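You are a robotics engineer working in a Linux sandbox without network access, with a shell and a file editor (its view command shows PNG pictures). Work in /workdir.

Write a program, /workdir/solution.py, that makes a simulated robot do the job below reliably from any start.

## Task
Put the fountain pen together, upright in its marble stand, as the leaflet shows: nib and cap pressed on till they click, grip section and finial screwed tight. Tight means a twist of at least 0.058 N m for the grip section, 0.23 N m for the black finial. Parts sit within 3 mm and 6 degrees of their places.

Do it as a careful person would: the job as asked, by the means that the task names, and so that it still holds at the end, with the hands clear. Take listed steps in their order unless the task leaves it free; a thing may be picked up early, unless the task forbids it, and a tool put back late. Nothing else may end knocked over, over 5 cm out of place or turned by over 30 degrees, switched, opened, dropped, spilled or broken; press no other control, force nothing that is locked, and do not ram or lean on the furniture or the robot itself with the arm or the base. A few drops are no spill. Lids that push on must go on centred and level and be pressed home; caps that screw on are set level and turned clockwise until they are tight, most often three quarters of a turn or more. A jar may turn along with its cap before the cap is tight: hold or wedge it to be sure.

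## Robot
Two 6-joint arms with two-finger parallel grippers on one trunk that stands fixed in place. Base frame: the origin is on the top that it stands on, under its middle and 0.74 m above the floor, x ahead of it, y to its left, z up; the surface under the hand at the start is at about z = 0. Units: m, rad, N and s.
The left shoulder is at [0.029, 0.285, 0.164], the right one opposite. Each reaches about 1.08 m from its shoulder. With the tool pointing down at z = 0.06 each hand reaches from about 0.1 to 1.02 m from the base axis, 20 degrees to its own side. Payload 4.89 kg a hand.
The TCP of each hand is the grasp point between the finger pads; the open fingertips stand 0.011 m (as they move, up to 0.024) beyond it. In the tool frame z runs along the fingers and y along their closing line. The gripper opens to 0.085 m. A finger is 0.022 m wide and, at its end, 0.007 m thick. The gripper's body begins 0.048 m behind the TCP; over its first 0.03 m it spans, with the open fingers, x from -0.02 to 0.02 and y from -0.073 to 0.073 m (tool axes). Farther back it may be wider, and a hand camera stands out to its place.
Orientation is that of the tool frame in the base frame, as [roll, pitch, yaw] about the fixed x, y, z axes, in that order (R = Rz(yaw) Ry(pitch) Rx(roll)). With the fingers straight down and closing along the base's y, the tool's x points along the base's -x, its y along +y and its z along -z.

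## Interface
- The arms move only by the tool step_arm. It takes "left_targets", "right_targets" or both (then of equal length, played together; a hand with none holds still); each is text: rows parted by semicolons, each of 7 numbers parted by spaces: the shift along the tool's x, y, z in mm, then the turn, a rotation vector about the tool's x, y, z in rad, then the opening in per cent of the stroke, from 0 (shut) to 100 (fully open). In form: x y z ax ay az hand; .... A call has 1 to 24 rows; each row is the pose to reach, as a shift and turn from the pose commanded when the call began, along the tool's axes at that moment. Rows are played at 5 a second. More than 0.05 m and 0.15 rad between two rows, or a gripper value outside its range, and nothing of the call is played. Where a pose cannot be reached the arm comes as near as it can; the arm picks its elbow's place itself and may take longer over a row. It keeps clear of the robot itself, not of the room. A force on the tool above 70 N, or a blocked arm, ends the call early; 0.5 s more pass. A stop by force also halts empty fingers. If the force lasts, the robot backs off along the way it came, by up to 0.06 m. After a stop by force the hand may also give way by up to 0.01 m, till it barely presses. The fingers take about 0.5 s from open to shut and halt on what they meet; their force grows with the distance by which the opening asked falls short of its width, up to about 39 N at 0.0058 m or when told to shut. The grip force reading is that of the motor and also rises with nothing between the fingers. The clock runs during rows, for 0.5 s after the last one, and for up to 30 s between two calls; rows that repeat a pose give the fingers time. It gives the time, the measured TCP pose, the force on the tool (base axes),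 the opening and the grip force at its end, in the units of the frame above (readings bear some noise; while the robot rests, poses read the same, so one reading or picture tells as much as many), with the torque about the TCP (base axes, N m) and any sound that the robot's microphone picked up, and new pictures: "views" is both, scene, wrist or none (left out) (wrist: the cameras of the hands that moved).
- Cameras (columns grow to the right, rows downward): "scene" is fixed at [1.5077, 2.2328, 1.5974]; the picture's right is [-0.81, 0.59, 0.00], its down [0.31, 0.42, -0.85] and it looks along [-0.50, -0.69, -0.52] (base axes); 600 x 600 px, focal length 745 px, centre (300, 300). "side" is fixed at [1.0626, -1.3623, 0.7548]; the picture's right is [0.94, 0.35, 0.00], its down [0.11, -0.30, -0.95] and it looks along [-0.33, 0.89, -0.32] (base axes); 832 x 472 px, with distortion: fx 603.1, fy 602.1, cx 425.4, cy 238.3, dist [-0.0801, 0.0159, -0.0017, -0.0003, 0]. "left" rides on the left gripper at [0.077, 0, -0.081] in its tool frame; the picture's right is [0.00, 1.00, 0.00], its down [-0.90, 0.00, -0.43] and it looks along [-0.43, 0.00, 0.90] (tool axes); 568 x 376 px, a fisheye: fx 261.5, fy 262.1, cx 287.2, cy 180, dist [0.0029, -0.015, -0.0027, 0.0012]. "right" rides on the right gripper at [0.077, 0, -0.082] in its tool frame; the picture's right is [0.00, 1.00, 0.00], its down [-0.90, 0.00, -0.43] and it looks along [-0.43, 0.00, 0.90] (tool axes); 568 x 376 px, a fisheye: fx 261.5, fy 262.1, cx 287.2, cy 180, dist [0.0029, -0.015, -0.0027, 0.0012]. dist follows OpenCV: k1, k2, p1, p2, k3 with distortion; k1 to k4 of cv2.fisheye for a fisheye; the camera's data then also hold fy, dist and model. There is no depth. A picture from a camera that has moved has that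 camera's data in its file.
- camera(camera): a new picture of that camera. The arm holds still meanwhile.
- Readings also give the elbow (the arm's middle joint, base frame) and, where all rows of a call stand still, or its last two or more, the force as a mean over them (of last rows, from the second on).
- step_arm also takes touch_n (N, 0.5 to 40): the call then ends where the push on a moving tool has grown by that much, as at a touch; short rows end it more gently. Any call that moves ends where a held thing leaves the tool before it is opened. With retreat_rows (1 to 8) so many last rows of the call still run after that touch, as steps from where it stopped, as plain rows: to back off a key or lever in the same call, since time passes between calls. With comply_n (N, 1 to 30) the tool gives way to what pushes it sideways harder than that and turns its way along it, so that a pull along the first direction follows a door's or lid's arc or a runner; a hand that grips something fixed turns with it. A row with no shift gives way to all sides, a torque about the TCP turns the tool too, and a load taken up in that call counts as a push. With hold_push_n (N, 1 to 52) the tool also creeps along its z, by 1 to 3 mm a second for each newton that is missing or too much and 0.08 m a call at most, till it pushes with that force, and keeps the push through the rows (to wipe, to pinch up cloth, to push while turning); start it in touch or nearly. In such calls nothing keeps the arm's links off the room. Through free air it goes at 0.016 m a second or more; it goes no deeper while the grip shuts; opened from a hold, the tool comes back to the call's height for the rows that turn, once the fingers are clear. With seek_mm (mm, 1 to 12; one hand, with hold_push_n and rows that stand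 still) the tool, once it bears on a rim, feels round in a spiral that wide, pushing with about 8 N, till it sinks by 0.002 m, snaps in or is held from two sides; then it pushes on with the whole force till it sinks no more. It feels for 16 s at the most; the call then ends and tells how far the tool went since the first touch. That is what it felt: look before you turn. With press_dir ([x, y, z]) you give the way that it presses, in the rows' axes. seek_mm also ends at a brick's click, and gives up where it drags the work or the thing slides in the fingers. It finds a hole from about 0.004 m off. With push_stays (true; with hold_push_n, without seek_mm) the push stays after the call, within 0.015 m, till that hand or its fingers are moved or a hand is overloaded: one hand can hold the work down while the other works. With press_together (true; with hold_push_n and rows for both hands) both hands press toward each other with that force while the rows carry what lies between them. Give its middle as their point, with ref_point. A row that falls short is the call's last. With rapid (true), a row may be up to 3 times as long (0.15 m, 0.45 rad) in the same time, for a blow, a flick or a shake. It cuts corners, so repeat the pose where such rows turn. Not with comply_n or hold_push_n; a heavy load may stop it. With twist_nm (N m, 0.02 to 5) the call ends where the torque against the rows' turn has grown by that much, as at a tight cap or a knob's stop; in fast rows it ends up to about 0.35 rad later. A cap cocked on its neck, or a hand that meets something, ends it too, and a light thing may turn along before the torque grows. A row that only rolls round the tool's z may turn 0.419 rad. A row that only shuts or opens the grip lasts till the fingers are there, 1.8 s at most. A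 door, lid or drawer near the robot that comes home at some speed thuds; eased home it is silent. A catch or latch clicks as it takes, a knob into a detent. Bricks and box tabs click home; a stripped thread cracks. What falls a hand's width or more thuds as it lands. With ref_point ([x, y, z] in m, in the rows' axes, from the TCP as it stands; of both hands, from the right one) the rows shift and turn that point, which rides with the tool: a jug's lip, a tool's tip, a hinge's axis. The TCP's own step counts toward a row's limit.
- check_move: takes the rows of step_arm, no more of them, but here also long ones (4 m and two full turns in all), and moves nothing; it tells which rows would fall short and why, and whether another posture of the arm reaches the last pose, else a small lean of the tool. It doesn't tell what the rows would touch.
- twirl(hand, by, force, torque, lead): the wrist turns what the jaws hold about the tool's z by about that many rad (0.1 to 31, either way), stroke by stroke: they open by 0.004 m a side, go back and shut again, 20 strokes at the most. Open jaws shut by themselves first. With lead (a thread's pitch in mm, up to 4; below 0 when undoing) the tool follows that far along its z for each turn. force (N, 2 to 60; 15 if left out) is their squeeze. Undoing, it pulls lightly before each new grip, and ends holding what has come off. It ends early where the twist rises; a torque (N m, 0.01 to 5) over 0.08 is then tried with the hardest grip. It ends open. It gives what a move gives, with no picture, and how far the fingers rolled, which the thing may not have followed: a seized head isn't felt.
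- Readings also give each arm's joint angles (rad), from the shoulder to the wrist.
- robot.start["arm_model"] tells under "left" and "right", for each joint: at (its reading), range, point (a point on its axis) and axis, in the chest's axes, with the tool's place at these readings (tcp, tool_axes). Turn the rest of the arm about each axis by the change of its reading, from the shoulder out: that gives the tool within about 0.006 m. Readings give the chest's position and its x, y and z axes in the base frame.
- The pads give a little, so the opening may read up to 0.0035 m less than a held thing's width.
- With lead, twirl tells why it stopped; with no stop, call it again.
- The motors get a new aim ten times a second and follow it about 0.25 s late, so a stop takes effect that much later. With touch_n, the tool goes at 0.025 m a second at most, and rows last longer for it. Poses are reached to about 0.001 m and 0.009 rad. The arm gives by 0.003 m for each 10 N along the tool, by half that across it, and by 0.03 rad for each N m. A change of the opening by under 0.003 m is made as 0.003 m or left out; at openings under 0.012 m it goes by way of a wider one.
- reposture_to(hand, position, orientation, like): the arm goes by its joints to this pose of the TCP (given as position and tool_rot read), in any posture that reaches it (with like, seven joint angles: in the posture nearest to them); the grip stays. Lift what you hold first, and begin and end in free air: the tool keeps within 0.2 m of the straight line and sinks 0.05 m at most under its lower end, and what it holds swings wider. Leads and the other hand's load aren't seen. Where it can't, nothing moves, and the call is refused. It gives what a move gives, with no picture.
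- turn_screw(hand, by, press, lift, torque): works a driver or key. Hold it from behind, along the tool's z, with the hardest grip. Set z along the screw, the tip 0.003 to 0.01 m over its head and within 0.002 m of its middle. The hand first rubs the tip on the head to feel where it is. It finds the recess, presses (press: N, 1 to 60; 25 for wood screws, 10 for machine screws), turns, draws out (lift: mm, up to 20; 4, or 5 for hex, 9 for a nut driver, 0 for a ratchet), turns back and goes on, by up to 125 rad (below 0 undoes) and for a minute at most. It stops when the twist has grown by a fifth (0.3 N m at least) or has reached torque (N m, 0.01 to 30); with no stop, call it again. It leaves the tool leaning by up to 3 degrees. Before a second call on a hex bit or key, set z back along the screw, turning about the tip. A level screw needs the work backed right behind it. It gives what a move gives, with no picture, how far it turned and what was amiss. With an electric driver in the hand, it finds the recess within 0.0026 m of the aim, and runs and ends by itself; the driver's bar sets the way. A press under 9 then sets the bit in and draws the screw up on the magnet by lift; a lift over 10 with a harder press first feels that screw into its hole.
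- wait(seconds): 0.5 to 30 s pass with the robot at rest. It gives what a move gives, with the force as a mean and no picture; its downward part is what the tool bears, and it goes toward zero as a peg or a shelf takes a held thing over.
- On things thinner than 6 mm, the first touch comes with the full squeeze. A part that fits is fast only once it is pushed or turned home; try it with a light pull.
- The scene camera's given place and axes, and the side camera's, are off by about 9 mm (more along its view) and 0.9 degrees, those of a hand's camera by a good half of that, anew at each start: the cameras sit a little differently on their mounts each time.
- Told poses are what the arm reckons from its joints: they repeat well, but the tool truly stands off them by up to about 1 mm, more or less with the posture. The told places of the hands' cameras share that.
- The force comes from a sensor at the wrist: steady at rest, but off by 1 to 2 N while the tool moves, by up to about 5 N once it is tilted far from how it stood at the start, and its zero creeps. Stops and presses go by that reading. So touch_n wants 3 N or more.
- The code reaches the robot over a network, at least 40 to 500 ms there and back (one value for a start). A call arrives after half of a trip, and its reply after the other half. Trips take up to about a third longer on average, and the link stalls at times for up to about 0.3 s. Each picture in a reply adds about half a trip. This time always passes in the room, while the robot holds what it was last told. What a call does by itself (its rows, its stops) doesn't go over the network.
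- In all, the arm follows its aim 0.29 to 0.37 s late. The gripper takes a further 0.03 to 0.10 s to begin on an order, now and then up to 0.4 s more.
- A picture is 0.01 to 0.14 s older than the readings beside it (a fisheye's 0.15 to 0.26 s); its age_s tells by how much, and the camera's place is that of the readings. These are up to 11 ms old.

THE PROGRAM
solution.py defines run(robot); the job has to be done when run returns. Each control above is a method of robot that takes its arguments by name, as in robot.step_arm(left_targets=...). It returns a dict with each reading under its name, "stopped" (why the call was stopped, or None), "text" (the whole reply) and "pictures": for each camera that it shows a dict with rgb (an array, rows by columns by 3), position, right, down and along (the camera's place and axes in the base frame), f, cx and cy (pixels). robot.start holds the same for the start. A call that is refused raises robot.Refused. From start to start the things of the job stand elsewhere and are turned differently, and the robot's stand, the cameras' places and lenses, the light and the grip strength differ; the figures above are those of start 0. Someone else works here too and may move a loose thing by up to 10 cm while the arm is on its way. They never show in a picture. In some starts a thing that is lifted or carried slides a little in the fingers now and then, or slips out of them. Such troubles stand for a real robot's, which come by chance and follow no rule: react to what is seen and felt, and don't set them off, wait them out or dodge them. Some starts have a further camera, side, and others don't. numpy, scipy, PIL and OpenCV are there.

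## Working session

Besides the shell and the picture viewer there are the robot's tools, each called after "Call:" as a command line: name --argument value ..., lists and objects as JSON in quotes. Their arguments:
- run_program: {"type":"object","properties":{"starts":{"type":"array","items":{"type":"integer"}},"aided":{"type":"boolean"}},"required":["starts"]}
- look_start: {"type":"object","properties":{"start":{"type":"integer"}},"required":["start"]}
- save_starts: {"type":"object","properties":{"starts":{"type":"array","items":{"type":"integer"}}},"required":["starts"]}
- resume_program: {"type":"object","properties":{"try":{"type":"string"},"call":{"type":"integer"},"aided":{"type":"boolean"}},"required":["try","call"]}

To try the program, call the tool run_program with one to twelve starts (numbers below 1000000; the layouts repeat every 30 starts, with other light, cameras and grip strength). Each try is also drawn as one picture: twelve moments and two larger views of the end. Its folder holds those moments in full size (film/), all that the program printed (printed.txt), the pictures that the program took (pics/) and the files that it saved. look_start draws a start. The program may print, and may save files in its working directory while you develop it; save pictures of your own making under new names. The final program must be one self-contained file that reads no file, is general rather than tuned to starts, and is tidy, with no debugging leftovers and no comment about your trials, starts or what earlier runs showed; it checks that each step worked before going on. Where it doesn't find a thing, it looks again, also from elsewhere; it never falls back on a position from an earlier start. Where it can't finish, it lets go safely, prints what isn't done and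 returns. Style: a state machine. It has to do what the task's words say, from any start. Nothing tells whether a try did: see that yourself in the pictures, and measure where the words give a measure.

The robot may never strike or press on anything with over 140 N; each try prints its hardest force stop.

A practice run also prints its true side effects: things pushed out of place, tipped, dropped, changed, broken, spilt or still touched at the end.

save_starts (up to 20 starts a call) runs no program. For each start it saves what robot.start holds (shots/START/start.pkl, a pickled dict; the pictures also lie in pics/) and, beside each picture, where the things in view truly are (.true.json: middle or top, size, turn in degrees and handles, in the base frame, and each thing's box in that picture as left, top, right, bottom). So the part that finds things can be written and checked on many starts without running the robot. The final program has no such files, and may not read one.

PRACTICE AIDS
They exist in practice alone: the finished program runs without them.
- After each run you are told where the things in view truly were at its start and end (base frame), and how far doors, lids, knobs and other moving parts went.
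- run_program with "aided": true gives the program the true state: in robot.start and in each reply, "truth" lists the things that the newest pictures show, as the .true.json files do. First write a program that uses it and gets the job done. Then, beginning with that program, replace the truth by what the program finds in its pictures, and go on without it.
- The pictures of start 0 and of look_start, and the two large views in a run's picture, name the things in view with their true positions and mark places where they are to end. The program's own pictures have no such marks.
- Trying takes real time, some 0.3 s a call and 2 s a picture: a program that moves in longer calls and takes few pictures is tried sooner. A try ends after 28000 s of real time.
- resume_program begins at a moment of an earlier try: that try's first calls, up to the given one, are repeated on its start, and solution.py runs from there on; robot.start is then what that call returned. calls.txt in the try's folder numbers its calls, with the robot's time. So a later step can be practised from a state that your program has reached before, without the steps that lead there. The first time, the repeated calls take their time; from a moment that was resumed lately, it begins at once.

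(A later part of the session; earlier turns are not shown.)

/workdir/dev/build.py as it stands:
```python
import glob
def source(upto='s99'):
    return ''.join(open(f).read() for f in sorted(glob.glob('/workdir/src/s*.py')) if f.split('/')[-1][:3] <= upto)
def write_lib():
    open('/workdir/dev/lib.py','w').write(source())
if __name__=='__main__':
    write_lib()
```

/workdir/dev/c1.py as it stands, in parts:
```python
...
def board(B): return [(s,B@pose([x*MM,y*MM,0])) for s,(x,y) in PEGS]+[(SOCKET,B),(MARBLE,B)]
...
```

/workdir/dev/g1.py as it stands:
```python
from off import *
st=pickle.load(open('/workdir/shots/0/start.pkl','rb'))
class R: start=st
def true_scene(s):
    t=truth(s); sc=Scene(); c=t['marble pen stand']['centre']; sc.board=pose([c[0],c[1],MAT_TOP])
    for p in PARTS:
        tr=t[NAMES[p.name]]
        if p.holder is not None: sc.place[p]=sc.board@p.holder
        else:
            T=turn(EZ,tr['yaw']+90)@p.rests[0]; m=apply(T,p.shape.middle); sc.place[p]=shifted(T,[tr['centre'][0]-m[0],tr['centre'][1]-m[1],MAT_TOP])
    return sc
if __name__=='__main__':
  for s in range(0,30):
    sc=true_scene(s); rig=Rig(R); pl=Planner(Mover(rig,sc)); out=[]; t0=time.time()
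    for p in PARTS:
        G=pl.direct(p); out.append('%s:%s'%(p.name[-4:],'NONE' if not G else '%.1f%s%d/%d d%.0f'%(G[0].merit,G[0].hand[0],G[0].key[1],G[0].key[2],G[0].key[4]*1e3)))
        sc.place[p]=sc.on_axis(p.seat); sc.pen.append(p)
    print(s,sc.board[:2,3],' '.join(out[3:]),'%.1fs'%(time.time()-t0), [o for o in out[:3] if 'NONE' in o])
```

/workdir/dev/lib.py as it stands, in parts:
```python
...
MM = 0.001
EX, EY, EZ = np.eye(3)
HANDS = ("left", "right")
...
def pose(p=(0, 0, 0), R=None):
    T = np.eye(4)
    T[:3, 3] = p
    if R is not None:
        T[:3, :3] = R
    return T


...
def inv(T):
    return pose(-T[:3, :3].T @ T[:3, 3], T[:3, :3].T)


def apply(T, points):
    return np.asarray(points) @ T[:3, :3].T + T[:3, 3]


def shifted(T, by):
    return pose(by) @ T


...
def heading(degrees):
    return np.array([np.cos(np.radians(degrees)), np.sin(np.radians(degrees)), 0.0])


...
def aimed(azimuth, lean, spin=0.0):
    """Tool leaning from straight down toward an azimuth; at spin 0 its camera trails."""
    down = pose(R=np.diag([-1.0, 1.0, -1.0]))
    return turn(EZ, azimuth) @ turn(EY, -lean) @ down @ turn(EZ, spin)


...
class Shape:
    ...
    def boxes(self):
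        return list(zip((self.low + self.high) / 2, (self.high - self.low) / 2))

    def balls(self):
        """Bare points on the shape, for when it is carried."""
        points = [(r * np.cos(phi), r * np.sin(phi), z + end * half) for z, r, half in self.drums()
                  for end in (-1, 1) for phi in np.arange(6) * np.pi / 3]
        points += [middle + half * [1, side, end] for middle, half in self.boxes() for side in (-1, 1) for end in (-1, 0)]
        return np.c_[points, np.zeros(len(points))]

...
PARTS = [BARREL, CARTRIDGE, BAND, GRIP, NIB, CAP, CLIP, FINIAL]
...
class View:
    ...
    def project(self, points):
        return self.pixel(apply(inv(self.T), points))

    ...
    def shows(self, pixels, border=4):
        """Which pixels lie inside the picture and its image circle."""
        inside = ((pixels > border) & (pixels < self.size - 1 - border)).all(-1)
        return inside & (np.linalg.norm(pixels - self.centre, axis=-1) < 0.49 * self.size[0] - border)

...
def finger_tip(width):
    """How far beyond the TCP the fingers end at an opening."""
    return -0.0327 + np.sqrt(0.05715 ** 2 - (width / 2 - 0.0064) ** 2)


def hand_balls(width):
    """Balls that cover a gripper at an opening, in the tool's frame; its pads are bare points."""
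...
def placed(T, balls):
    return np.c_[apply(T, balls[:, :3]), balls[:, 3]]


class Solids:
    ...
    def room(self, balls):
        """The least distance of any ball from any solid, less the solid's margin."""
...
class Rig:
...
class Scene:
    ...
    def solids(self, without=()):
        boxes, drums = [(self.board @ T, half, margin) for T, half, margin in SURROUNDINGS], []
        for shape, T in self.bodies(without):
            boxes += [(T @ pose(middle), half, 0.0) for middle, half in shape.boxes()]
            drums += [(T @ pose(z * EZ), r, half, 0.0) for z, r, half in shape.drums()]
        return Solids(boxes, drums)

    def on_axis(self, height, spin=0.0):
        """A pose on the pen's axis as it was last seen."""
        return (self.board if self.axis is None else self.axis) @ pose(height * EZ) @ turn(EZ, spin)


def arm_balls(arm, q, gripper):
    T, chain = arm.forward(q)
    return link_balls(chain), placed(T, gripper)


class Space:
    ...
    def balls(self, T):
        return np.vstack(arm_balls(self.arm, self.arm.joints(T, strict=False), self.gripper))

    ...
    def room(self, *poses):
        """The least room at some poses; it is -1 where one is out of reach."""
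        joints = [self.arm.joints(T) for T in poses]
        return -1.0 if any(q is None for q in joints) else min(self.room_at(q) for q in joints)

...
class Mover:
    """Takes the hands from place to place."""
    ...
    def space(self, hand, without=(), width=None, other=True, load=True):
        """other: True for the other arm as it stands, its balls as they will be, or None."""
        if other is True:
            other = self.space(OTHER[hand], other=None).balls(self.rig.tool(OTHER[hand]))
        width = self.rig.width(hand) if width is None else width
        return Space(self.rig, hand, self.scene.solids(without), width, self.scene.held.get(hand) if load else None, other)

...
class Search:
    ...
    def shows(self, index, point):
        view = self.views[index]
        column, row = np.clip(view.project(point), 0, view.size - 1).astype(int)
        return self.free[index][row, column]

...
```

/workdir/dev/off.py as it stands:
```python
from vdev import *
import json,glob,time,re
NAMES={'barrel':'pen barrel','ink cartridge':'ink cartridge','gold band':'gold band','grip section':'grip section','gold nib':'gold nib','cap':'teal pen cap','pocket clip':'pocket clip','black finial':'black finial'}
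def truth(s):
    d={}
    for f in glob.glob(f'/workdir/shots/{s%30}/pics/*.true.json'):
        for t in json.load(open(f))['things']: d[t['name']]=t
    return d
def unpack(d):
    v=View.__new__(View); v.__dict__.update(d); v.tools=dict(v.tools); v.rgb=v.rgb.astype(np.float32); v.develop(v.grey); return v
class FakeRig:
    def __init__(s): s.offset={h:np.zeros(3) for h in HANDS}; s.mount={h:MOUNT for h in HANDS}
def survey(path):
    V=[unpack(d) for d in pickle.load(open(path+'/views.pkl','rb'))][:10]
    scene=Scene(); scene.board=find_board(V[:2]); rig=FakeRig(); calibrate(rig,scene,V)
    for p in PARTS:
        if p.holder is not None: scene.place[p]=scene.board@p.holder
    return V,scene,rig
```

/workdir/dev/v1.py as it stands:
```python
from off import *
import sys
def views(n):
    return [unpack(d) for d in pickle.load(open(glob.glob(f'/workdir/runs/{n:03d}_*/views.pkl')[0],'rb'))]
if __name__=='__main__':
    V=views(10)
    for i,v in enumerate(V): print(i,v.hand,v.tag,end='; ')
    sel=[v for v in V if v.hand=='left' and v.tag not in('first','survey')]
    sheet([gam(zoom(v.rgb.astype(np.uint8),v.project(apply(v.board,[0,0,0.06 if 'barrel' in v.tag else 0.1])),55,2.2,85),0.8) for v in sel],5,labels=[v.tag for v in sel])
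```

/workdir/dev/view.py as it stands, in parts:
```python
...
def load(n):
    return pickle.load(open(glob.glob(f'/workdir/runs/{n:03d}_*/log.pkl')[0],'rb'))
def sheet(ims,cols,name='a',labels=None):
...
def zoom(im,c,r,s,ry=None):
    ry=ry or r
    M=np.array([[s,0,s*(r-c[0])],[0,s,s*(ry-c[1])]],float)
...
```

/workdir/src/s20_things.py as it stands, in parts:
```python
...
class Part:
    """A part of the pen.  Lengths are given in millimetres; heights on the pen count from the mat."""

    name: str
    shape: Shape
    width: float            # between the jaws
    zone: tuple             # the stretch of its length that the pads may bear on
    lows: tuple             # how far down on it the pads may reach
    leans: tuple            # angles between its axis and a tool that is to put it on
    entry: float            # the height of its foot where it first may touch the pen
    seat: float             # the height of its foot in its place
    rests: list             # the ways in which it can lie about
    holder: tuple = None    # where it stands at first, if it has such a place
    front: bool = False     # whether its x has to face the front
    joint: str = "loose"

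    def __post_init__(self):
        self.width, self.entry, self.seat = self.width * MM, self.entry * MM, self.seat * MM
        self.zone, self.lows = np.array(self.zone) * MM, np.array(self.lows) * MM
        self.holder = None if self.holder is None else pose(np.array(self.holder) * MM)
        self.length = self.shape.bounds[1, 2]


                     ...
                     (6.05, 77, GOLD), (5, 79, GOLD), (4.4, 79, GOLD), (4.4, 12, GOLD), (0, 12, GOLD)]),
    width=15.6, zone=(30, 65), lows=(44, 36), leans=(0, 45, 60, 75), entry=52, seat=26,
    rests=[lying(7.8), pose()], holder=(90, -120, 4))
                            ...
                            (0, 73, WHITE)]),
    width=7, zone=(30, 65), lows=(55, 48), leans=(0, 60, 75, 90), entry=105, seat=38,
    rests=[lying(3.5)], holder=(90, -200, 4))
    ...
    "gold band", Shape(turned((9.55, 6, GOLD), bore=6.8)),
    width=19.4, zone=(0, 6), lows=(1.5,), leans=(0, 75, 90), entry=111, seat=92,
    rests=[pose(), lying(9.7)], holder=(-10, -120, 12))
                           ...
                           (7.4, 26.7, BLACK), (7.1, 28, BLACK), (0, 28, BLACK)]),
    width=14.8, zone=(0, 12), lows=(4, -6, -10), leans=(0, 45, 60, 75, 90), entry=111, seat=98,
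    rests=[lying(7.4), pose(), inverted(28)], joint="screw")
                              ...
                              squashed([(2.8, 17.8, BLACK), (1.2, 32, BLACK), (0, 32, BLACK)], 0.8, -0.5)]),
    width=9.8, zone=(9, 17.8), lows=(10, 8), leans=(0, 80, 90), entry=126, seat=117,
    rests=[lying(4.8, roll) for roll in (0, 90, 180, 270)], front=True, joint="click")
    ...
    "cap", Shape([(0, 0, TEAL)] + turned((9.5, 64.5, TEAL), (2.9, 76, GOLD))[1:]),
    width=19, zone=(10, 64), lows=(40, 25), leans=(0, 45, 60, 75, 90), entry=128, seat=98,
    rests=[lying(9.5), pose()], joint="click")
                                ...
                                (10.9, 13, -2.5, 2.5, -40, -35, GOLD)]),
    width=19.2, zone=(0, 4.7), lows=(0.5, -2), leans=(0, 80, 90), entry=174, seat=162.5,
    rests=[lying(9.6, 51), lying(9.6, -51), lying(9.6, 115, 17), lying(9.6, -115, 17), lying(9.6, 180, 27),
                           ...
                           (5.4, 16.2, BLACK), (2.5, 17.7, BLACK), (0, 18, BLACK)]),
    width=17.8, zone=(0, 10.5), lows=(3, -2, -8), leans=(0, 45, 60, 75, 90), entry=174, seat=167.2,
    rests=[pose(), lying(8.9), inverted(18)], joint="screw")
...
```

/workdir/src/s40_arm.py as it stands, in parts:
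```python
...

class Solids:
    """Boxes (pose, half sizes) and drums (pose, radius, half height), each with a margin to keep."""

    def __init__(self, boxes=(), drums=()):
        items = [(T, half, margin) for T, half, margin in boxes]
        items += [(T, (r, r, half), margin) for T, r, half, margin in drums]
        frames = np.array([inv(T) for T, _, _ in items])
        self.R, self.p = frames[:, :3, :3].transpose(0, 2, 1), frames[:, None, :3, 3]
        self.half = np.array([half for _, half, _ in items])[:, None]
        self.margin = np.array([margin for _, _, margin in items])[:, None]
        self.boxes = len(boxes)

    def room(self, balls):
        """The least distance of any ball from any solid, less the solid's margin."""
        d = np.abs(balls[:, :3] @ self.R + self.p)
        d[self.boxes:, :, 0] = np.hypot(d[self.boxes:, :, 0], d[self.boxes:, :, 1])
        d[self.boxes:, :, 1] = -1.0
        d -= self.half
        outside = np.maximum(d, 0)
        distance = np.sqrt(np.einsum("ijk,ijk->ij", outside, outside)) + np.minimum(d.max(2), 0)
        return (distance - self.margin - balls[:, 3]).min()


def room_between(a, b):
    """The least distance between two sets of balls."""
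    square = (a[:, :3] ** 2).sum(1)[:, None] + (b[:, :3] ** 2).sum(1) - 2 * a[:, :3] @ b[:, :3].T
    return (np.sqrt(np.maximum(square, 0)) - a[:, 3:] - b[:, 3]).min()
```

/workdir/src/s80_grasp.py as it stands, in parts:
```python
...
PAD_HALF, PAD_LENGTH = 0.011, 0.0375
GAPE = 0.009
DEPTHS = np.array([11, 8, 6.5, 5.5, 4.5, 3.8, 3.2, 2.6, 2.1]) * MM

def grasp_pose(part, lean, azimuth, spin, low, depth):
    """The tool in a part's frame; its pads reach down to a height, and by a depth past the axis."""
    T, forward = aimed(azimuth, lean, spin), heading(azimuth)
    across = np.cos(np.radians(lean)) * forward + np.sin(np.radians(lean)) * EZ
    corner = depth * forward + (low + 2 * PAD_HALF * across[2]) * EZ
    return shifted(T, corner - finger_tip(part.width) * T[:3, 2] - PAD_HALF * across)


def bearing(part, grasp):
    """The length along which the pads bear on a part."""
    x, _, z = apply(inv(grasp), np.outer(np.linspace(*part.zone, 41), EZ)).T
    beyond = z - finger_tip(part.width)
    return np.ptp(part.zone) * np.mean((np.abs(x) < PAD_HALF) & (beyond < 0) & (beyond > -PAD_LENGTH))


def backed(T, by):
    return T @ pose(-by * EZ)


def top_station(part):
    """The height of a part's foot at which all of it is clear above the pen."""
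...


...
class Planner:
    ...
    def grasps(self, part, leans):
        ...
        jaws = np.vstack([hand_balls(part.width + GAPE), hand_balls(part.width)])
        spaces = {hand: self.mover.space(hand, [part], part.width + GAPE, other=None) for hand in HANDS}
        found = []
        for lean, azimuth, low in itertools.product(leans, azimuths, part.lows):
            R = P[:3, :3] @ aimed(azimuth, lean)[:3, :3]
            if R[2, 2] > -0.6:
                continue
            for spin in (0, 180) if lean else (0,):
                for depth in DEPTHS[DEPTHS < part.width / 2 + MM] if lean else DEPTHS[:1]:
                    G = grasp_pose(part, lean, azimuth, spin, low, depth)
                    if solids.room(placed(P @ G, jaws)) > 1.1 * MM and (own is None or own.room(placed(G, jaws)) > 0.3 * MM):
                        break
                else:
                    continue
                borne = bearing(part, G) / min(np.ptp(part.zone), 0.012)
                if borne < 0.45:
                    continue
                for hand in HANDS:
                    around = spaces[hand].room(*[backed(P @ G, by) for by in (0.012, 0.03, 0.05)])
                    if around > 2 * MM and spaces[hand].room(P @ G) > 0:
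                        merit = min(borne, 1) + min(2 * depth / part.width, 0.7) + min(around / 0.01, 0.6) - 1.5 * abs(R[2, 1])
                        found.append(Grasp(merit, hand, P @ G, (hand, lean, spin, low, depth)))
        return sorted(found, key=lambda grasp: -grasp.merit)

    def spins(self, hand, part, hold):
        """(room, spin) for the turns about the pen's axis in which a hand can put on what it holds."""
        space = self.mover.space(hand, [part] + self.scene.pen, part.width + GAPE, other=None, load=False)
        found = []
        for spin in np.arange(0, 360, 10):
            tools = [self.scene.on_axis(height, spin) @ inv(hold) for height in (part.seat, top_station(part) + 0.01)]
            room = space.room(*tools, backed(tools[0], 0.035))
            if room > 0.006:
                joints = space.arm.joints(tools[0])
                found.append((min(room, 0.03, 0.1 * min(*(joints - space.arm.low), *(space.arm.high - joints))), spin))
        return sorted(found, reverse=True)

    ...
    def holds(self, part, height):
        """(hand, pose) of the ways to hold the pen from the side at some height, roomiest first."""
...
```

View /workdir/start0/pics/000_side.png

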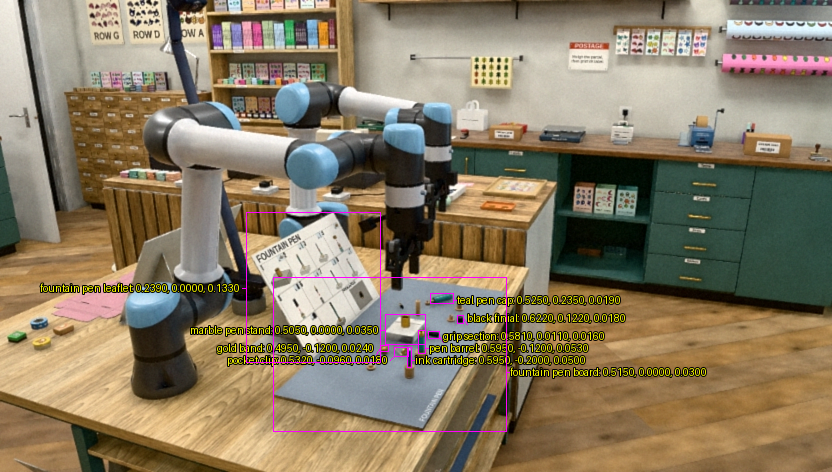

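```bash
cd /workdir && python - <<'E'
import re
p='src/s80_grasp.py'; s=open(p).read()
a=s.index('def grasp_pose'); b=s.index('def backed')
s=s[:a]+'''def grasp_pose(part, lean, azimuth, spin, low, depth):
    """The tool in a part's frame; its pads cover the axis from a height up, and reach by a depth past it."""
    T, forward = aimed(azimuth, lean, spin), heading(azimuth)
    cosine, sine = np.cos(np.radians(lean)), np.sin(np.radians(lean))
    edge = min(depth / max(cosine, 1e-6), 2 * PAD_HALF)
    corner = depth * forward + (low + edge * sine - (depth - edge * cosine) * cosine / max(sine, 1e-6)) * EZ
    return shifted(T, corner - finger_tip(part.width) * T[:3, 2] - PAD_HALF * (cosine * forward + sine * EZ))


def bearing(part, grasp):
    """The length along which the pads bear on a part, well inside their edges."""
    x, _, z = apply(inv(grasp), np.outer(np.linspace(*part.zone, 41), EZ)).T
    beyond = z - finger_tip(part.width)
    return np.ptp(part.zone) * np.mean((np.abs(x) < PAD_HALF - MM) & (beyond < -MM) & (beyond > -PAD_LENGTH))


'''+s[b:]
s=s.replace("for depth in DEPTHS[DEPTHS < part.width / 2 + MM] if lean else DEPTHS[:1]:","for depth in DEPTHS if lean else DEPTHS[:1]:")
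s=s.replace('''        space = self.mover.space(hand, [part] + self.scene.pen, part.width + GAPE, other=None, load=False)
        found = []
''','''        space = self.mover.space(hand, [part] + self.scene.pen, part.width + GAPE, other=None, load=False)
        jaws = placed(self.scene.on_axis(part.release) @ inv(hold), hand_balls(part.width))
        if self.scene.solids(without=[part]).room(jaws) < 0.3 * MM:
            return []
        found = []
''')
s=s.replace("for height in (part.seat, top_station(part) + 0.01)]","for height in (part.release, top_station(part) + 0.01)]")
s=s.replace("if borne < 0.45:","if borne < 0.4:")
open(p,'w').write(s)
p='src/s20_things.py'; s=open(p).read()
s=s.replace("    seat: float             # the height of its foot in its place\n","    release: float          # the height of its foot where the hand lets go, if it doesn't touch sooner\n    seat: float             # the height of its foot in its place\n")
s=s.replace("self.width, self.entry, self.seat = self.width * MM, self.entry * MM, self.seat * MM","self.width, self.entry, self.release, self.seat = MM * np.array([self.width, self.entry, self.release, self.seat])")
s=s.replace("lows: tuple             # how far down on it the pads may reach","lows: tuple             # the heights from which the pads may cover it")
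s=s.replace("lows=(44, 36), leans=(0, 45, 60, 75), entry=52, seat=26","lows=(48, 40), leans=(0, 15, 30, 45, 60, 75), entry=52, release=25, seat=26")
s=s.replace("lows=(55, 48), leans=(0, 60, 75, 90), entry=105, seat=38","lows=(57,), leans=(0, 15, 30, 45, 60, 90), entry=105, release=54, seat=38")
s=s.replace("lows=(1.5,), leans=(0, 75, 90), entry=111, seat=92","lows=(1.5, 0, -2), leans=(0, 15, 30, 45, 60), entry=111, release=92, seat=92")
s=s.replace("lows=(4, -6, -10), leans=(0, 45, 60, 75, 90), entry=111, seat=98","lows=(4, 1), leans=(0, 45, 60, 75, 90), entry=111, release=101, seat=98")
s=s.replace("lows=(10, 8), leans=(0, 80, 90), entry=126, seat=117","lows=(9.5,), leans=(0, 45, 55, 90), entry=126, release=121, seat=117")
s=s.replace("lows=(40, 25), leans=(0, 45, 60, 75, 90), entry=128, seat=98","lows=(40, 25), leans=(0, 45, 60, 75, 90), entry=128, release=98, seat=98")
s=s.replace("lows=(0.5, -2), leans=(0, 80, 90), entry=174, seat=162.5","lows=(0.5, -1.5), leans=(0, 45, 55, 70, 90), entry=174, release=168, seat=162.5")
s=s.replace("lows=(3, -2, -8), leans=(0, 45, 60, 75, 90), entry=174, seat=167.2","lows=(3, 0), leans=(0, 15, 30, 45, 60, 75, 90), entry=174, release=169, seat=167.2")
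open(p,'w').write(s)
E
cd dev && python -c "
import pickle;st=pickle.load(open('/workdir/shots/0/start.pkl','rb'));print(st['arm_model']['right']['range'])"; timeout 570 python g1.py
```

```text
[[-2.96706, 2.96706], [-1.65806, 1.95477], [0.0, 0.0], [0.03491, 2.86234], [-1.15192, 4.76475], [-2.96706, 2.96706], [-3.05433, 3.05433]]
```

```bash
cd /workdir; pgrep -af python; sed -n 1,110p src/s80_grasp.py; ls -t /tmp/bash_jobs.*/ | head -3
```

```text
# ---------------------------------------------------------------------------
# Choosing how to take a part, and from where to watch it
# ---------------------------------------------------------------------------

PAD_HALF, PAD_LENGTH = 0.011, 0.0375
GAPE = 0.009
DEPTHS = np.array([11, 8, 6.5, 5.5, 4.5, 3.8, 3.2, 2.6, 2.1]) * MM


def grasp_pose(part, lean, azimuth, spin, low, depth):
    """The tool in a part's frame; its pads cover the axis from a height up, and reach by a depth past it."""
    T, forward = aimed(azimuth, lean, spin), heading(azimuth)
    cosine, sine = np.cos(np.radians(lean)), np.sin(np.radians(lean))
    edge = min(depth / max(cosine, 1e-6), 2 * PAD_HALF)
    corner = depth * forward + (low + edge * sine - (depth - edge * cosine) * cosine / max(sine, 1e-6)) * EZ
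    return shifted(T, corner - finger_tip(part.width) * T[:3, 2] - PAD_HALF * (cosine * forward + sine * EZ))


def bearing(part, grasp):
    """The length along which the pads bear on a part, well inside their edges."""
    x, _, z = apply(inv(grasp), np.outer(np.linspace(*part.zone, 41), EZ)).T
    beyond = z - finger_tip(part.width)
    return np.ptp(part.zone) * np.mean((np.abs(x) < PAD_HALF - MM) & (beyond < -MM) & (beyond > -PAD_LENGTH))


def backed(T, by):
    return T @ pose(-by * EZ)


def top_station(part):
    """The height of a part's foot at which all of it is clear above the pen."""
    pen_top = max([SOCKET.bounds[1, 2]] + [p.seat + p.length for p in PARTS[:PARTS.index(part)]])
    return pen_top + 0.016 - part.shape.bounds[0, 2]


@dataclasses.dataclass(eq=False)
class Grasp:
    merit: float
    hand: str
    tool: np.ndarray
    key: tuple


class Planner:
    def __init__(self, mover):
        self.mover, self.rig, self.scene = mover, mover.rig, mover.scene

    def grasps(self, part, leans):
        """The ways to take a part where it lies, best first."""
        P = self.scene.place[part]
        upright = abs(P[2, 2]) > 0.9
        down = P[:3, :3].T @ (EX if upright else -EZ)
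        azimuths = np.degrees(np.arctan2(down[1], down[0])) + (np.arange(0, 360, 15) if upright else np.arange(-36, 37, 12))
        solids = self.scene.solids(without=[part])
        own = Solids([(pose(middle), half, 0.0) for middle, half in part.shape.boxes()]) if part.shape.boxes() else None
        jaws = np.vstack([hand_balls(part.width + GAPE), hand_balls(part.width)])
        spaces = {hand: self.mover.space(hand, [part], part.width + GAPE, other=None) for hand in HANDS}
        found = []
        for lean, azimuth, low in itertools.product(leans, azimuths, part.lows):
            R = P[:3, :3] @ aimed(azimuth, lean)[:3, :3]
            if R[2, 2] > -0.6:
                continue
            for spin in (0, 180) if lean else (0,):
                for depth in DEPTHS if lean else DEPTHS[:1]:
                    G = grasp_pose(part, lean, azimuth, spin, low, depth)
                    if solids.room(placed(P @ G, jaws)) > 1.1 * MM and (own is None or own.room(placed(G, jaws)) > 0.3 * MM):
                        break
                else:
                    continue
                borne = bearing(part, G) / min(np.ptp(part.zone), 0.012)
                if borne < 0.4:
                    continue
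                for hand in HANDS:
                    around = spaces[hand].room(*[backed(P @ G, by) for by in (0.012, 0.03, 0.05)])
                    if around > 2 * MM and spaces[hand].room(P @ G) > 0:
                        merit = min(borne, 1) + min(2 * depth / part.width, 0.7) + min(around / 0.01, 0.6) - 1.5 * abs(R[2, 1])
                        found.append(Grasp(merit, hand, P @ G, (hand, lean, spin, low, depth)))
        return sorted(found, key=lambda grasp: -grasp.merit)

    def spins(self, hand, part, hold):
        """(room, spin) for the turns about the pen's axis in which a hand can put on what it holds."""
        space = self.mover.space(hand, [part] + self.scene.pen, part.width + GAPE, other=None, load=False)
        jaws = placed(self.scene.on_axis(part.release) @ inv(hold), hand_balls(part.width))
        if self.scene.solids(without=[part]).room(jaws) < 0.3 * MM:
            return []
        found = []
        for spin in np.arange(0, 360, 10):
            tools = [self.scene.on_axis(height, spin) @ inv(hold) for height in (part.release, top_station(part) + 0.01)]
            room = space.room(*tools, backed(tools[0], 0.035))
            if room > 0.006:
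                joints = space.arm.joints(tools[0])
                found.append((min(room, 0.03, 0.1 * min(*(joints - space.arm.low), *(space.arm.high - joints))), spin))
        return sorted(found, reverse=True)

    def direct(self, part):
        """The grasps from which a part can go straight onto the pen, best first."""
        room, found = {}, []
        for grasp in self.grasps(part, part.leans):
            if grasp.key not in room:
                spins = self.spins(grasp.hand, part, inv(grasp.tool) @ self.scene.place[part])
                room[grasp.key] = spins[0][0] if spins else 0
            if room[grasp.key]:
                grasp.merit += room[grasp.key] / 0.06
                found.append(grasp)
        return sorted(found, key=lambda grasp: -grasp.merit)

    def lookouts(self, hand, bodies, marks, other, partner=None):
        """Poses from which a hand's camera sees some marks past some bodies, best first.
f4d7c4b39a5d
```

```bash
cd /workdir && python - <<'E'
p='src/s80_grasp.py'; s=open(p).read()
a=s.index('@dataclasses.dataclass(eq=False)\nclass Grasp'); b=s.index('    def lookouts')
s=s[:a]+'''@dataclasses.dataclass(eq=False)
class Grasp:
    merit: float
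    tool: np.ndarray
    style: tuple
    hand: str = None


class Planner:
    def __init__(self, mover):
        self.mover, self.rig, self.scene = mover, mover.rig, mover.scene

    def grips(self, part, P, leans):
        """The ways in which a gripper fits round a part that lies in some pose, best first."""
        upright = abs(P[2, 2]) > 0.9
        down = P[:3, :3].T @ (EX if upright else -EZ)
        azimuths = np.degrees(np.arctan2(down[1], down[0])) + (np.arange(0, 360, 15) if upright else np.arange(-36, 37, 12))
        solids = self.scene.solids(without=[part]).near(P[:3, 3], 0.2)
        own = Solids([(pose(middle), half, 0.0) for middle, half in part.shape.boxes()]) if part.shape.boxes() else None
        jaws = np.vstack([hand_balls(part.width + GAPE), hand_balls(part.width)])
        pads = jaws[jaws[:, 3] == 0]
        behind = np.vstack([placed(backed(pose(), by), hand_balls(part.width + GAPE)) for by in (0.012, 0.03)])
        found = []
        for lean, azimuth, low, spin in itertools.product(leans, azimuths, part.lows, (0, 180)):
            R = P[:3, :3] @ aimed(azimuth, lean)[:3, :3]
            if R[2, 2] > -0.6 or (spin and not lean):
                continue
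            for depth in DEPTHS if lean else DEPTHS[:1]:
                G = grasp_pose(part, lean, azimuth, spin, low, depth)
                if solids.room(placed(P @ G, pads)) > MM and (own is None or own.room(placed(G, pads)) > 0.3 * MM):
                    break
            else:
                continue
            borne = bearing(part, G) / min(np.ptp(part.zone), 0.012)
            if borne < 0.4 or solids.room(placed(P @ G, jaws)) < MM:
                continue
            around = solids.room(placed(P @ G, behind))
            if around > 2 * MM:
                merit = min(borne, 1) + min(2 * depth / part.width, 0.7) + min(around / 0.01, 0.6) - 1.5 * abs(R[2, 1])
                found.append(Grasp(merit - lean / 300, P @ G, (lean, spin, low, depth)))
        return sorted(found, key=lambda grasp: -grasp.merit)

    def grasps(self, part, P, leans, suits=lambda grasp: True):
        """Those of the grips that an arm can reach, best first."""
        spaces = {hand: self.mover.space(hand, [part], part.width + GAPE, other=None, load=False) for hand in HANDS}
        for grip in self.grips(part, P, leans):
            for hand in HANDS if P[1, 3] > 0 else HANDS[::-1]:
                grasp = dataclasses.replace(grip, hand=hand)
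                space = spaces[hand]
                if space.room(grasp.tool) > 0 and space.room(backed(grasp.tool, HOVER)) > 0.004 and suits(grasp):
                    yield grasp

    def spins(self, hand, part, hold):
        """(room, spin) for the turns about the pen's axis in which a hand can put on what it holds."""
        jaws = placed(self.scene.on_axis(part.release) @ inv(hold), hand_balls(part.width))
        if self.scene.solids(without=[part]).room(jaws) < 0.3 * MM:
            return []
        space = self.mover.space(hand, [part] + self.scene.pen, part.width + GAPE, other=None, load=False)
        found = []
        for spin in np.arange(0, 360, 10):
            tools = [self.scene.on_axis(height, spin) @ inv(hold) for height in (part.release, top_station(part) + 0.01)]
            room = space.room(*tools, backed(tools[0], 0.035))
            if room > 0.006:
                joints = space.arm.joints(tools[0])
                found.append((min(room, 0.03, 0.1 * min(*(joints - space.arm.low), *(space.arm.high - joints))), spin))
        return sorted(found, reverse=True)

    def direct(self, part, P, room):
        """Some grasps from which a part can go straight onto the pen, best first.

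        room keeps the room at the pen for each hand and style."""
        def suits(grasp):
            key = grasp.hand, grasp.style
            if key not in room:
                spins = self.spins(grasp.hand, part, inv(grasp.tool) @ P)
                room[key] = spins[0][0] if spins else 0
            grasp.merit += room[key] / 0.06
            return room[key] > 0

        return sorted(itertools.islice(self.grasps(part, P, part.leans, suits), 12), key=lambda grasp: -grasp.merit)

'''+s[b:]
s=s.replace("GAPE = 0.009\n","GAPE = 0.009\nHOVER = 0.05\n")
open(p,'w').write(s)
p='src/s40_arm.py'; s=open(p).read()
a=s.index('class Solids'); b=s.index('def room_between')
s=s[:a]+'''class Solids:
    """Boxes (pose, half sizes) and drums (pose, radius, half height), each with a margin to keep."""

    def __init__(self, boxes=(), drums=()):
        self.boxes, self.drums = list(boxes), list(drums)
        items = self.boxes + [(T, (r, r, half), margin) for T, r, half, margin in drums]
        frames = np.array([inv(T) for T, _, _ in items])
        self.R, self.p = frames[:, :3, :3], frames[:, :3, 3:]
        self.half = np.array([half for _, half, _ in items])[..., None]
        self.margin = np.array([margin for _, _, margin in items])[:, None]

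    def distances(self, points):
        """From each solid, less its margin, to each point."""
        d = np.abs(self.R @ points.T + self.p)
        drums = d[len(self.boxes):]
        drums[:, 0] = np.sqrt(drums[:, 0] ** 2 + drums[:, 1] ** 2)
        drums[:, 1] = -1.0
        d -= self.half
        return np.sqrt((np.maximum(d, 0) ** 2).sum(1)) + np.minimum(d.max(1), 0) - self.margin

    def room(self, balls):
        return (self.distances(balls[:, :3]) - balls[:, 3]).min()

    def near(self, point, reach):
        close = self.distances(point[None])[:, 0] < reach
        return Solids(itertools.compress(self.boxes, close), list(itertools.compress(self.drums, close[len(self.boxes):])))


'''+s[b:]
open(p,'w').write(s)
p='dev/g1.py'; s=open(p).read()
s=s[:s.index("if __name__")]+'''if __name__=='__main__':
  import sys
  for s in map(int,sys.argv[1:]):
    sc=true_scene(s); rig=Rig(R); pl=Planner(Mover(rig,sc)); out=[]; t0=time.time()
    for p in PARTS:
        G=pl.direct(p,sc.place[p],{}); out.append('%s:%s'%(p.name[-4:],'NONE' if not G else '%.1f%s%d/%d d%.0f'%(G[0].merit,G[0].hand[0],G[0].style[0],G[0].style[1],G[0].style[3]*1e3)))
        sc.place[p]=sc.on_axis(p.seat); sc.pen.append(p)
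    print(s,sc.board[:2,3],' '.join(out[3:]),'%.1fs'%(time.time()-t0), [o for o in out[:3] if 'NONE' in o or '0/0' not in o[9:]],flush=True)
'''
open(p,'w').write(s)
E
cd dev && python build.py && export OMP_NUM_THREADS=1 OPENBLAS_NUM_THREADS=1 && (timeout 400 python g1.py $(seq 0 14) > ../tmp/g1a.txt 2>&1 & sleep 3; timeout 400 python g1.py $(seq 15 29) > ../tmp/g1b.txt 2>&1; wait); cat ../tmp/g1a.txt ../tmp/g1b.txt
```

```text
0 [0.505 0.   ] tion:1.3r90/180 d3  nib:2.2r45/0 d4 cap:2.6l45/0 d8 clip:1.7l90/180 d4 nial:2.4l0/0 d11 3.9s []
1 [ 0.505 -0.05 ] tion:2.3l90/180 d6  nib:2.3l90/180 d3 cap:2.5l75/0 d8 clip:2.2l90/180 d4 nial:2.4l0/0 d11 4.3s []
2 [0.455 0.   ] tion:2.2l45/0 d6  nib:2.2l45/0 d4 cap:2.6l45/0 d8 clip:2.6l45/0 d8 nial:2.4l0/0 d11 4.7s []
3 [ 0.455 -0.05 ] tion:2.3l90/180 d6  nib:NONE cap:2.6l45/0 d8 clip:2.6r45/0 d8 nial:2.4l0/0 d11 4.0s []
4 [0.505 0.05 ] tion:2.2r90/180 d6  nib:2.3r90/180 d3 cap:NONE clip:2.6r45/0 d8 nial:2.4l0/0 d11 4.5s []
5 [ 0.455 -0.1  ] tion:2.1l90/180 d6  nib:NONE cap:2.5l75/180 d8 clip:NONE nial:2.4l0/0 d11 3.9s ['idge:2.3r15/0 d11']
6 [0.505 0.05 ] tion:2.2r90/180 d6  nib:NONE cap:2.4r90/180 d6 clip:NONE nial:2.4l0/0 d11 4.1s []
7 [0.455 0.1  ] tion:2.3r90/180 d6  nib:NONE cap:2.6r45/0 d8 clip:NONE nial:2.4l0/0 d11 4.4s []
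8 [0.505 0.1  ] tion:2.3r90/180 d6  nib:NONE cap:2.4l75/0 d8 clip:1.9r55/0 d5 nial:2.4l0/0 d11 3.8s []
9 [0.505 0.   ] tion:2.2l45/0 d6  nib:2.2l45/0 d4 cap:2.6l60/0 d8 clip:2.6r70/0 d8 nial:2.4l0/0 d11 3.8s []
10 [0.455 0.05 ] tion:NONE  nib:2.3r90/180 d3 cap:2.6r60/0 d8 clip:2.3r45/0 d4 nial:2.4l0/0 d11 3.6s []
11 [ 0.455 -0.1  ] tion:2.3l90/180 d6  nib:2.3l90/180 d3 cap:2.6l45/0 d8 clip:2.6l45/0 d8 nial:2.4l0/0 d11 4.2s ['idge:2.3r15/0 d11']
12 [0.455 0.1  ] tion:2.3r90/180 d6  nib:NONE cap:2.6r60/0 d8 clip:2.6r70/0 d8 nial:NONE 3.6s []
13 [0.505 0.1  ] tion:2.3r90/180 d6  nib:NONE cap:2.5r75/0 d8 clip:2.5l70/0 d8 nial:NONE 3.7s []
14 [0.455 0.   ] tion:2.2l45/0 d6  nib:2.2l45/0 d4 cap:2.6l45/0 d8 clip:1.9l90/180 d4 nial:2.4r0/0 d11 4.3s []
15 [0.505 0.1  ] tion:2.3r90/180 d6  nib:NONE cap:2.6l60/0 d8 clip:2.5l70/0 d8 nial:2.4l0/0 d11 3.4s []
16 [0.455 0.1  ] tion:2.3r90/180 d6  nib:NONE cap:2.6r60/0 d8 clip:2.6r45/0 d8 nial:2.4r0/0 d11 4.1s []
17 [ 0.455 -0.1  ] tion:2.3l90/180 d6  nib:2.3l90/180 d3 cap:2.6l45/0 d8 clip:2.4l45/0 d8 nial:2.4l0/0 d11 4.3s ['idge:2.3r15/0 d11']
18 [0.505 0.   ] tion:2.2r45/0 d6  nib:2.2l45/0 d4 cap:2.6l45/0 d8 clip:2.6l45/0 d8 nial:2.4l0/0 d11 3.7s []
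19 [ 0.455 -0.1  ] tion:1.7l90/180 d3  nib:2.3l90/180 d3 cap:2.6l45/0 d8 clip:2.6l70/0 d8 nial:2.4l0/0 d11 3.8s ['idge:2.3r15/0 d11']
20 [ 0.455 -0.1  ] tion:2.2l45/0 d6  nib:2.3l90/180 d3 cap:2.6r60/0 d8 clip:2.6l45/0 d8 nial:2.4r0/0 d11 5.0s ['idge:2.3r15/0 d11']
21 [0.455 0.   ] tion:2.0l75/0 d6  nib:2.2r45/0 d4 cap:2.6l45/0 d8 clip:1.9l90/180 d4 nial:2.4l0/0 d11 4.1s []
22 [0.455 0.   ] tion:2.0l75/0 d6  nib:1.9l90/180 d3 cap:1.8r75/0 d5 clip:2.6r45/0 d8 nial:2.4l0/0 d11 5.1s []
23 [0.455 0.   ] tion:2.0l75/0 d6  nib:1.9l90/180 d3 cap:2.4l75/0 d8 clip:2.6r45/0 d8 nial:2.4r0/0 d11 4.4s []
24 [0.505 0.   ] tion:2.2r45/0 d6  nib:1.8r45/0 d4 cap:2.6l45/0 d8 clip:1.9l90/180 d4 nial:2.4r0/0 d11 4.3s []
25 [0.455 0.05 ] tion:2.3r90/180 d6  nib:2.3r90/180 d4 cap:2.5r75/0 d8 clip:2.6r70/0 d8 nial:2.4r0/0 d11 4.0s []
26 [0.455 0.05 ] tion:2.0r75/180 d6  nib:NONE cap:2.5r75/0 d8 clip:2.6r70/0 d8 nial:NONE 3.7s []
27 [ 0.455 -0.05 ] tion:2.3l90/180 d6  nib:NONE cap:2.6l45/0 d8 clip:NONE nial:2.4l0/0 d11 3.7s []
28 [ 0.455 -0.05 ] tion:2.3l90/180 d6  nib:NONE cap:2.6r60/0 d8 clip:2.6l45/0 d8 nial:2.4l0/0 d11 3.6s []
29 [0.505 0.1  ] tion:2.3r90/180 d6  nib:NONE cap:1.4l60/0 d4 clip:NONE nial:2.4l0/0 d11 2.8s []
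```

```bash
cd /workdir/dev && cat > g3.py <<'E'
from g1 import *
import sys
part=NIB
for s in (0,4,8,2,10,7):
    sc=true_scene(s); rig=Rig(R); mv=Mover(rig,sc)
    for p in PARTS[:PARTS.index(part)]: sc.place[p]=sc.on_axis(p.seat); sc.pen.append(p)
    print('stand',sc.board[:2,3])
    for lean,spin in ((45,0),(45,180),(60,0),(60,180),(75,0)):
      for hand in HANDS:
        sp=mv.space(hand,[part]+sc.pen,part.width+GAPE,other=None,load=False); row=''
        for az in range(-180,180,10):
            G=grasp_pose(part,lean,az,spin,0.0095,0.0038)
            T=[sc.on_axis(z)@G for z in (part.release,top_station(part)+0.01)]; T.append(backed(T[0],0.035))
            q=[sp.arm.joints(t) for t in T]
            if any(k is None for k in q):
                q0=sp.arm.joints(T[0],strict=False)
                row+='.' if q0 is None else 'ABCDEF'[int(np.argmax(np.maximum(q0-sp.arm.high,sp.arm.low-q0)))]
                continue
            r=sp.room(*T)
            if r>0.006: row+=str(min(int(r/0.005),9)); continue
            l,g=arm_balls(sp.arm,q[0],sp.gripper)
            row+='u' if sp.solids.room(l[:23])<0.008 else 'w' if sp.solids.room(l)<0.008 else 'g' if sp.solids.room(g)<0.008 else 's'
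        jaws=placed(sc.on_axis(part.release)@G,hand_balls(part.width))
        print('  %d/%-3d %s %s %.1f'%(lean,spin,hand[0],row,sc.solids(without=[part]).room(jaws)*1e3))
E
python g3.py
```

```text
stand [0.505 0.   ]
  45/0   l s35799999999962wwwww26987899951sFFFs 0.5
  45/0   r ssFFFs15999878962wwwww26999999999753 0.5
  45/180 l s35799999999962Fwwww26864458951ssuus 0.5
  45/180 r ssuuss15985446862wwwwF26999999999753 0.5
  60/0   l uuu2579999993wwwwwwwww233466sFFFFFFF -0.8
  60/0   r uFFFFFFFs664332wwwwwwwww3999999752uu -0.8
  60/180 l uuu2579999993wFFwwwwww2sss34sCCCCCCC -0.8
  60/180 r uCCCCCCCs43sss2wwwwwwFFw3999999752uu -0.8
  75/0   l FFuu1468EE35wwwwwwwwwEEss34FF......C -1.3
  75/0   r FC......FF33ssEEwwwwwwwww56EE8641uuF -1.3
stand [0.505 0.05 ]
  45/0   l s23457899999962wwwwww49877899963FFFF 0.5
  45/0   r 3sFFFFFs399877973wwwws37999999999996 0.5
  45/180 l s23457899999962FFwwww496445799631sss 0.5
  45/180 r 3suCCCCs386445873wwwwFF7999999999996 0.5
  60/0   l uuuus24678881wwwwwwwwww434685suFFFFF -0.8
  60/0   r FF......CF75334wwwwwwwww49999999985s -0.8
  60/180 l uuuus24678881wwFFwwwwww1ss245suuCuuu -0.8
  60/180 r CC......CC2sss3wwwwwwFFw49999999985s -0.8
  75/0   l FFuuuuu24EEuuuwwwwwwwEEss252uFFFFFFF -1.3
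  75/0   r ..........F3ssEEwwwwwwwww79EE877852F -1.3
stand [0.505 0.1  ]
  45/0   l 122345689999951wwwwww388778999864FFF 0.5
  45/0   r 5FC....CCC9877884swww148999999999999 0.5
  45/180 l 122345689999951wFwwww387544699864211 0.5
  45/180 r 5CC....CCC7545784swwwFF8999999999999 0.5
  60/0   l Fuuuus234666swwwwwwwwww4335794suFFFF -0.8
  60/0   r C.........C5334wwwwwwwww599999999996 -0.8
  60/180 l uuuuus234666swwFFwwwwww3ss1464suuuuu -0.8
  60/180 r C.........C1ss2wwwwwwFFw599999999996 -0.8
  75/0   l FFFuuuuus2EEuuuwwwwwwEEEs1361uFFFFFF -1.3
  75/0   r ...........C1ssEEwwwwwww1898EE77899C -1.3
stand [0.455 0.   ]
  45/0   l s23467899999973swwww3887789963suFFFu 0.5
  45/0   r suFFFus3699877883wwwws37999999876432 0.5
  45/180 l s2346789999997FFwwww3875446963suuuuu 0.5
  45/180 r suuuuus3696445783wwwwFF7999999876432 0.5
  60/0   l uuu1345677773wwwwwwwww433574suuFFFFF -0.8
  60/0   r uFFFFFuus475334wwwwwwwww3777765431uu -0.8
  60/180 l uuu1345677773wFFwwwwww2ss144suuuuuuu -0.8
  60/180 r uuuuuuuus441ss2wwwwwwFFw3777765431uu -0.8
  75/0   l FFuuu234EE21uwwwwwwwEEss143uFFFFFFFF -1.3
  75/0   r FFFFFFFFFu341ssEEwwwwwwwu12EE432uuuF -1.3
stand [0.455 0.05 ]
  45/0   l uuuuu1234567862wwwww26987899853sFFFu 0.5
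  45/0   r 53sFFFss4898778951www148999999999998 0.5
  45/180 l uuuuu1234567862Fwwww26854468853suuuu 0.5
  45/180 r 53ssuuss4875446951wwwFF8999999999998 0.5
  60/0   l uuuuuuuuuuuu1wwwwwwwww3334673suFFFFF -0.8
  60/0   r 1uFFFFFFFs56434wwwwwwwww599999999974 -0.8
  60/180 l uuuuuuuuuuuu1wwFFwwwww3sss353suuuuuu -0.8
  60/180 r 1uCCCCCCCs32ss1wwwwwwFFw599999999974 -0.8
  75/0   l FFuuuuuuuEEuuuuuwwwwwEEss351uFFFFFFF -1.3
  75/0   r FF.......Fu42ssEEwwwwwww179EE8778753 -1.3
stand [0.455 0.1  ]
  45/0   l uuuuuuuu1234551wwwwww49877899642FFFF 0.5
  45/0   r 973FFFFFs499778962wws259999999999999 0.5
  45/180 l uuuuuuuu1234551FFwwww49644579642suuu 0.5
  45/180 r 973CCCCCs485446962wws2F9999999999999 0.5
  60/0   l Fuuuuuuuuuuuuuuwwwwwww13346852uuFFFF -0.8
  60/0   r 7F.......Cs6433wwwwwwwww699999999999 -0.8
  60/180 l uuuuuuuuuuuuuuuFFwwwww11ss2552uuuuuu -0.8
  60/180 r 7C.......Cs2ss1wwwwwwwFF699999999999 -0.8
  75/0   l FFFuuuuuuuEEuuuuuwwwwEEss254suFFFFFF -1.3
  75/0   r F.........CF2ssEEwwwwwww2898EE778999 -1.3
```

```bash
cd /workdir/dev && cat > g4.py <<'E'
from g1 import *
import collections
for s,part in ((3,NIB),(8,NIB),(7,NIB),(12,FINIAL),(4,CAP),(10,GRIP),(5,CLIP),(6,CLIP)):
    sc=true_scene(s); rig=Rig(R); pl=Planner(Mover(rig,sc))
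    for p in PARTS[:PARTS.index(part)]: sc.place[p]=sc.on_axis(p.seat); sc.pen.append(p)
    P=sc.place[part]
    print(s,part.name,(inv(sc.board)@P)[:3,3],P[:3,2])
    print('  grips',collections.Counter(g.style for g in pl.grips(part,P,part.leans)))
    G=list(pl.grasps(part,P,part.leans))
    print('  grasps',collections.Counter((g.hand[0],)+g.style[:2] for g in G))
    seen=set()
    for g in G:
        if (g.hand,g.style) in seen: continue
        seen.add((g.hand,g.style)); hold=inv(g.tool)@P
        print('   ',g.hand,g.style,'%.2f'%(1e3*sc.solids(without=[part]).room(placed(sc.on_axis(part.release)@inv(hold),hand_balls(part.width)))),len(pl.spins(g.hand,part,hold)))
E
python g4.py 2>&1 | sed 's/np.float64//g' | cut -c1-260
```

```text
3 gold nib [-0.016   0.2505  0.0048] [0.7193 0.6947 0.    ]
  grips Counter({(55, 0, (0.0095), (0.0038)): 1, (55, 180, (0.0095), (0.0038)): 1})
  grasps Counter({('l', 55, 0): 1, ('l', 55, 180): 1})
    left (55, 0, (0.0095), (0.0038)) 0.09 0
    left (55, 180, (0.0095), (0.0038)) 0.09 0
8 gold nib [0.0567 0.0056 0.0048] [0.3256 0.9455 0.    ]
  grips Counter()
  grasps Counter()
7 gold nib [0.146  0.1638 0.0048] [-0.3584  0.9336  0.    ]
  grips Counter({(90, 0, (0.0095), (0.0038)): 1, (90, 180, (0.0095), (0.0038)): 1, (55, 0, (0.0095), (0.0038)): 1, (55, 180, (0.0095), (0.0038)): 1})
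  grasps Counter()
12 black finial [0.13 0.25 0.  ] [0. 0. 1.]
  grips Counter({(0, 0, (0.003), (0.011)): 24})
  grasps Counter()
4 cap [0.1271 0.1566 0.0095] [0.9455 0.3256 0.    ]
  grips Counter({(75, 0, (0.025), (0.0045000000000000005)): 2, (75, 180, (0.025), (0.0045000000000000005)): 2, (75, 0, (0.04), (0.0045000000000000005)): 2, (75, 180, (0.04), (0.0045000000000000005)): 2, (90, 0, (0.04), (0.0045000000000000005)): 2, (90, 180, (0
  grasps Counter({('l', 90, 0): 6, ('l', 90, 180): 6})
    left (90, 0, (0.04), (0.008)) 5.66 0
    left (90, 180, (0.04), (0.008)) 5.66 0
    left (90, 0, (0.025), (0.008)) 2.56 0
    left (90, 180, (0.025), (0.008)) 2.56 0
    left (90, 0, (0.04), (0.0045000000000000005)) 5.21 0
    left (90, 180, (0.04), (0.0045000000000000005)) 5.21 0
    left (90, 0, (0.025), (0.0045000000000000005)) 2.11 0
    left (90, 180, (0.025), (0.0045000000000000005)) 2.11 0
10 grip section [-0.0582 -0.0572  0.0074] [-0.342   0.9397  0.    ]
  grips Counter()
  grasps Counter()
5 pocket clip [-0.0613  0.0602  0.0096] [0.848  0.5299 0.    ]
  grips Counter()
  grasps Counter()
6 pocket clip [-0.0443  0.1216  0.0096] [ 0.766  -0.6428  0.    ]
  grips Counter()
  grasps Counter()
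```

```bash
cd /workdir/dev && cat > v4.py <<'E'
from v1 import *
V=views(10)+views(13)+views(16)
best=[]
for i,v in enumerate(V):
    T=v.tools[OTHER[v.hand]]; e=apply(inv(T),v.T[:3,3]); d=np.linalg.norm(e)
    p=v.project(T[:3,3])
    if d<0.2 and v.shows(p,40): best.append((abs(e[0])/d,i,d))
best.sort(reverse=True); print(best[:6])
ims=[]
for _,i,_ in (best[0],best[4]):
    v=V[i]; o=OTHER[v.hand]; T=v.tools[o]; w=v.widths[o]; c=v.project(apply(T,[0,0,-0.005])); s=4; r=75
    im=gam(zoom(v.rgb.astype(np.uint8),c,r,s),0.5)
    tip=finger_tip(w)
    for y in np.array([0,7.5,12,16,20])*MM:
        for z in np.arange(0,50,10)*MM:
            for k in (1,-1):
                P=(v.project(apply(T,[0,k*(w/2+y),tip-z]))-c+r)*s; cv2.circle(im,tuple(P.astype(int)),2,(255,0,0),-1)
    ims.append(im)
sheet(ims,2)
E
python v4.py
```

```text
[(np.float64(0.9700718934117505), 37, np.float64(0.1904983617744276)), (np.float64(0.910934024683976), 28, np.float64(0.09114853636461862)), (np.float64(0.9105696661455968), 27, np.float64(0.09118478921692183)), (np.float64(0.9087312588849404), 38, np.float64(0.09330060700350412)), (np.float64(0.9083430347093183), 39, np.float64(0.09326269683281002)), (np.float64(0.8551548182966369), 61, np.float64(0.08824223700610836))]
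```

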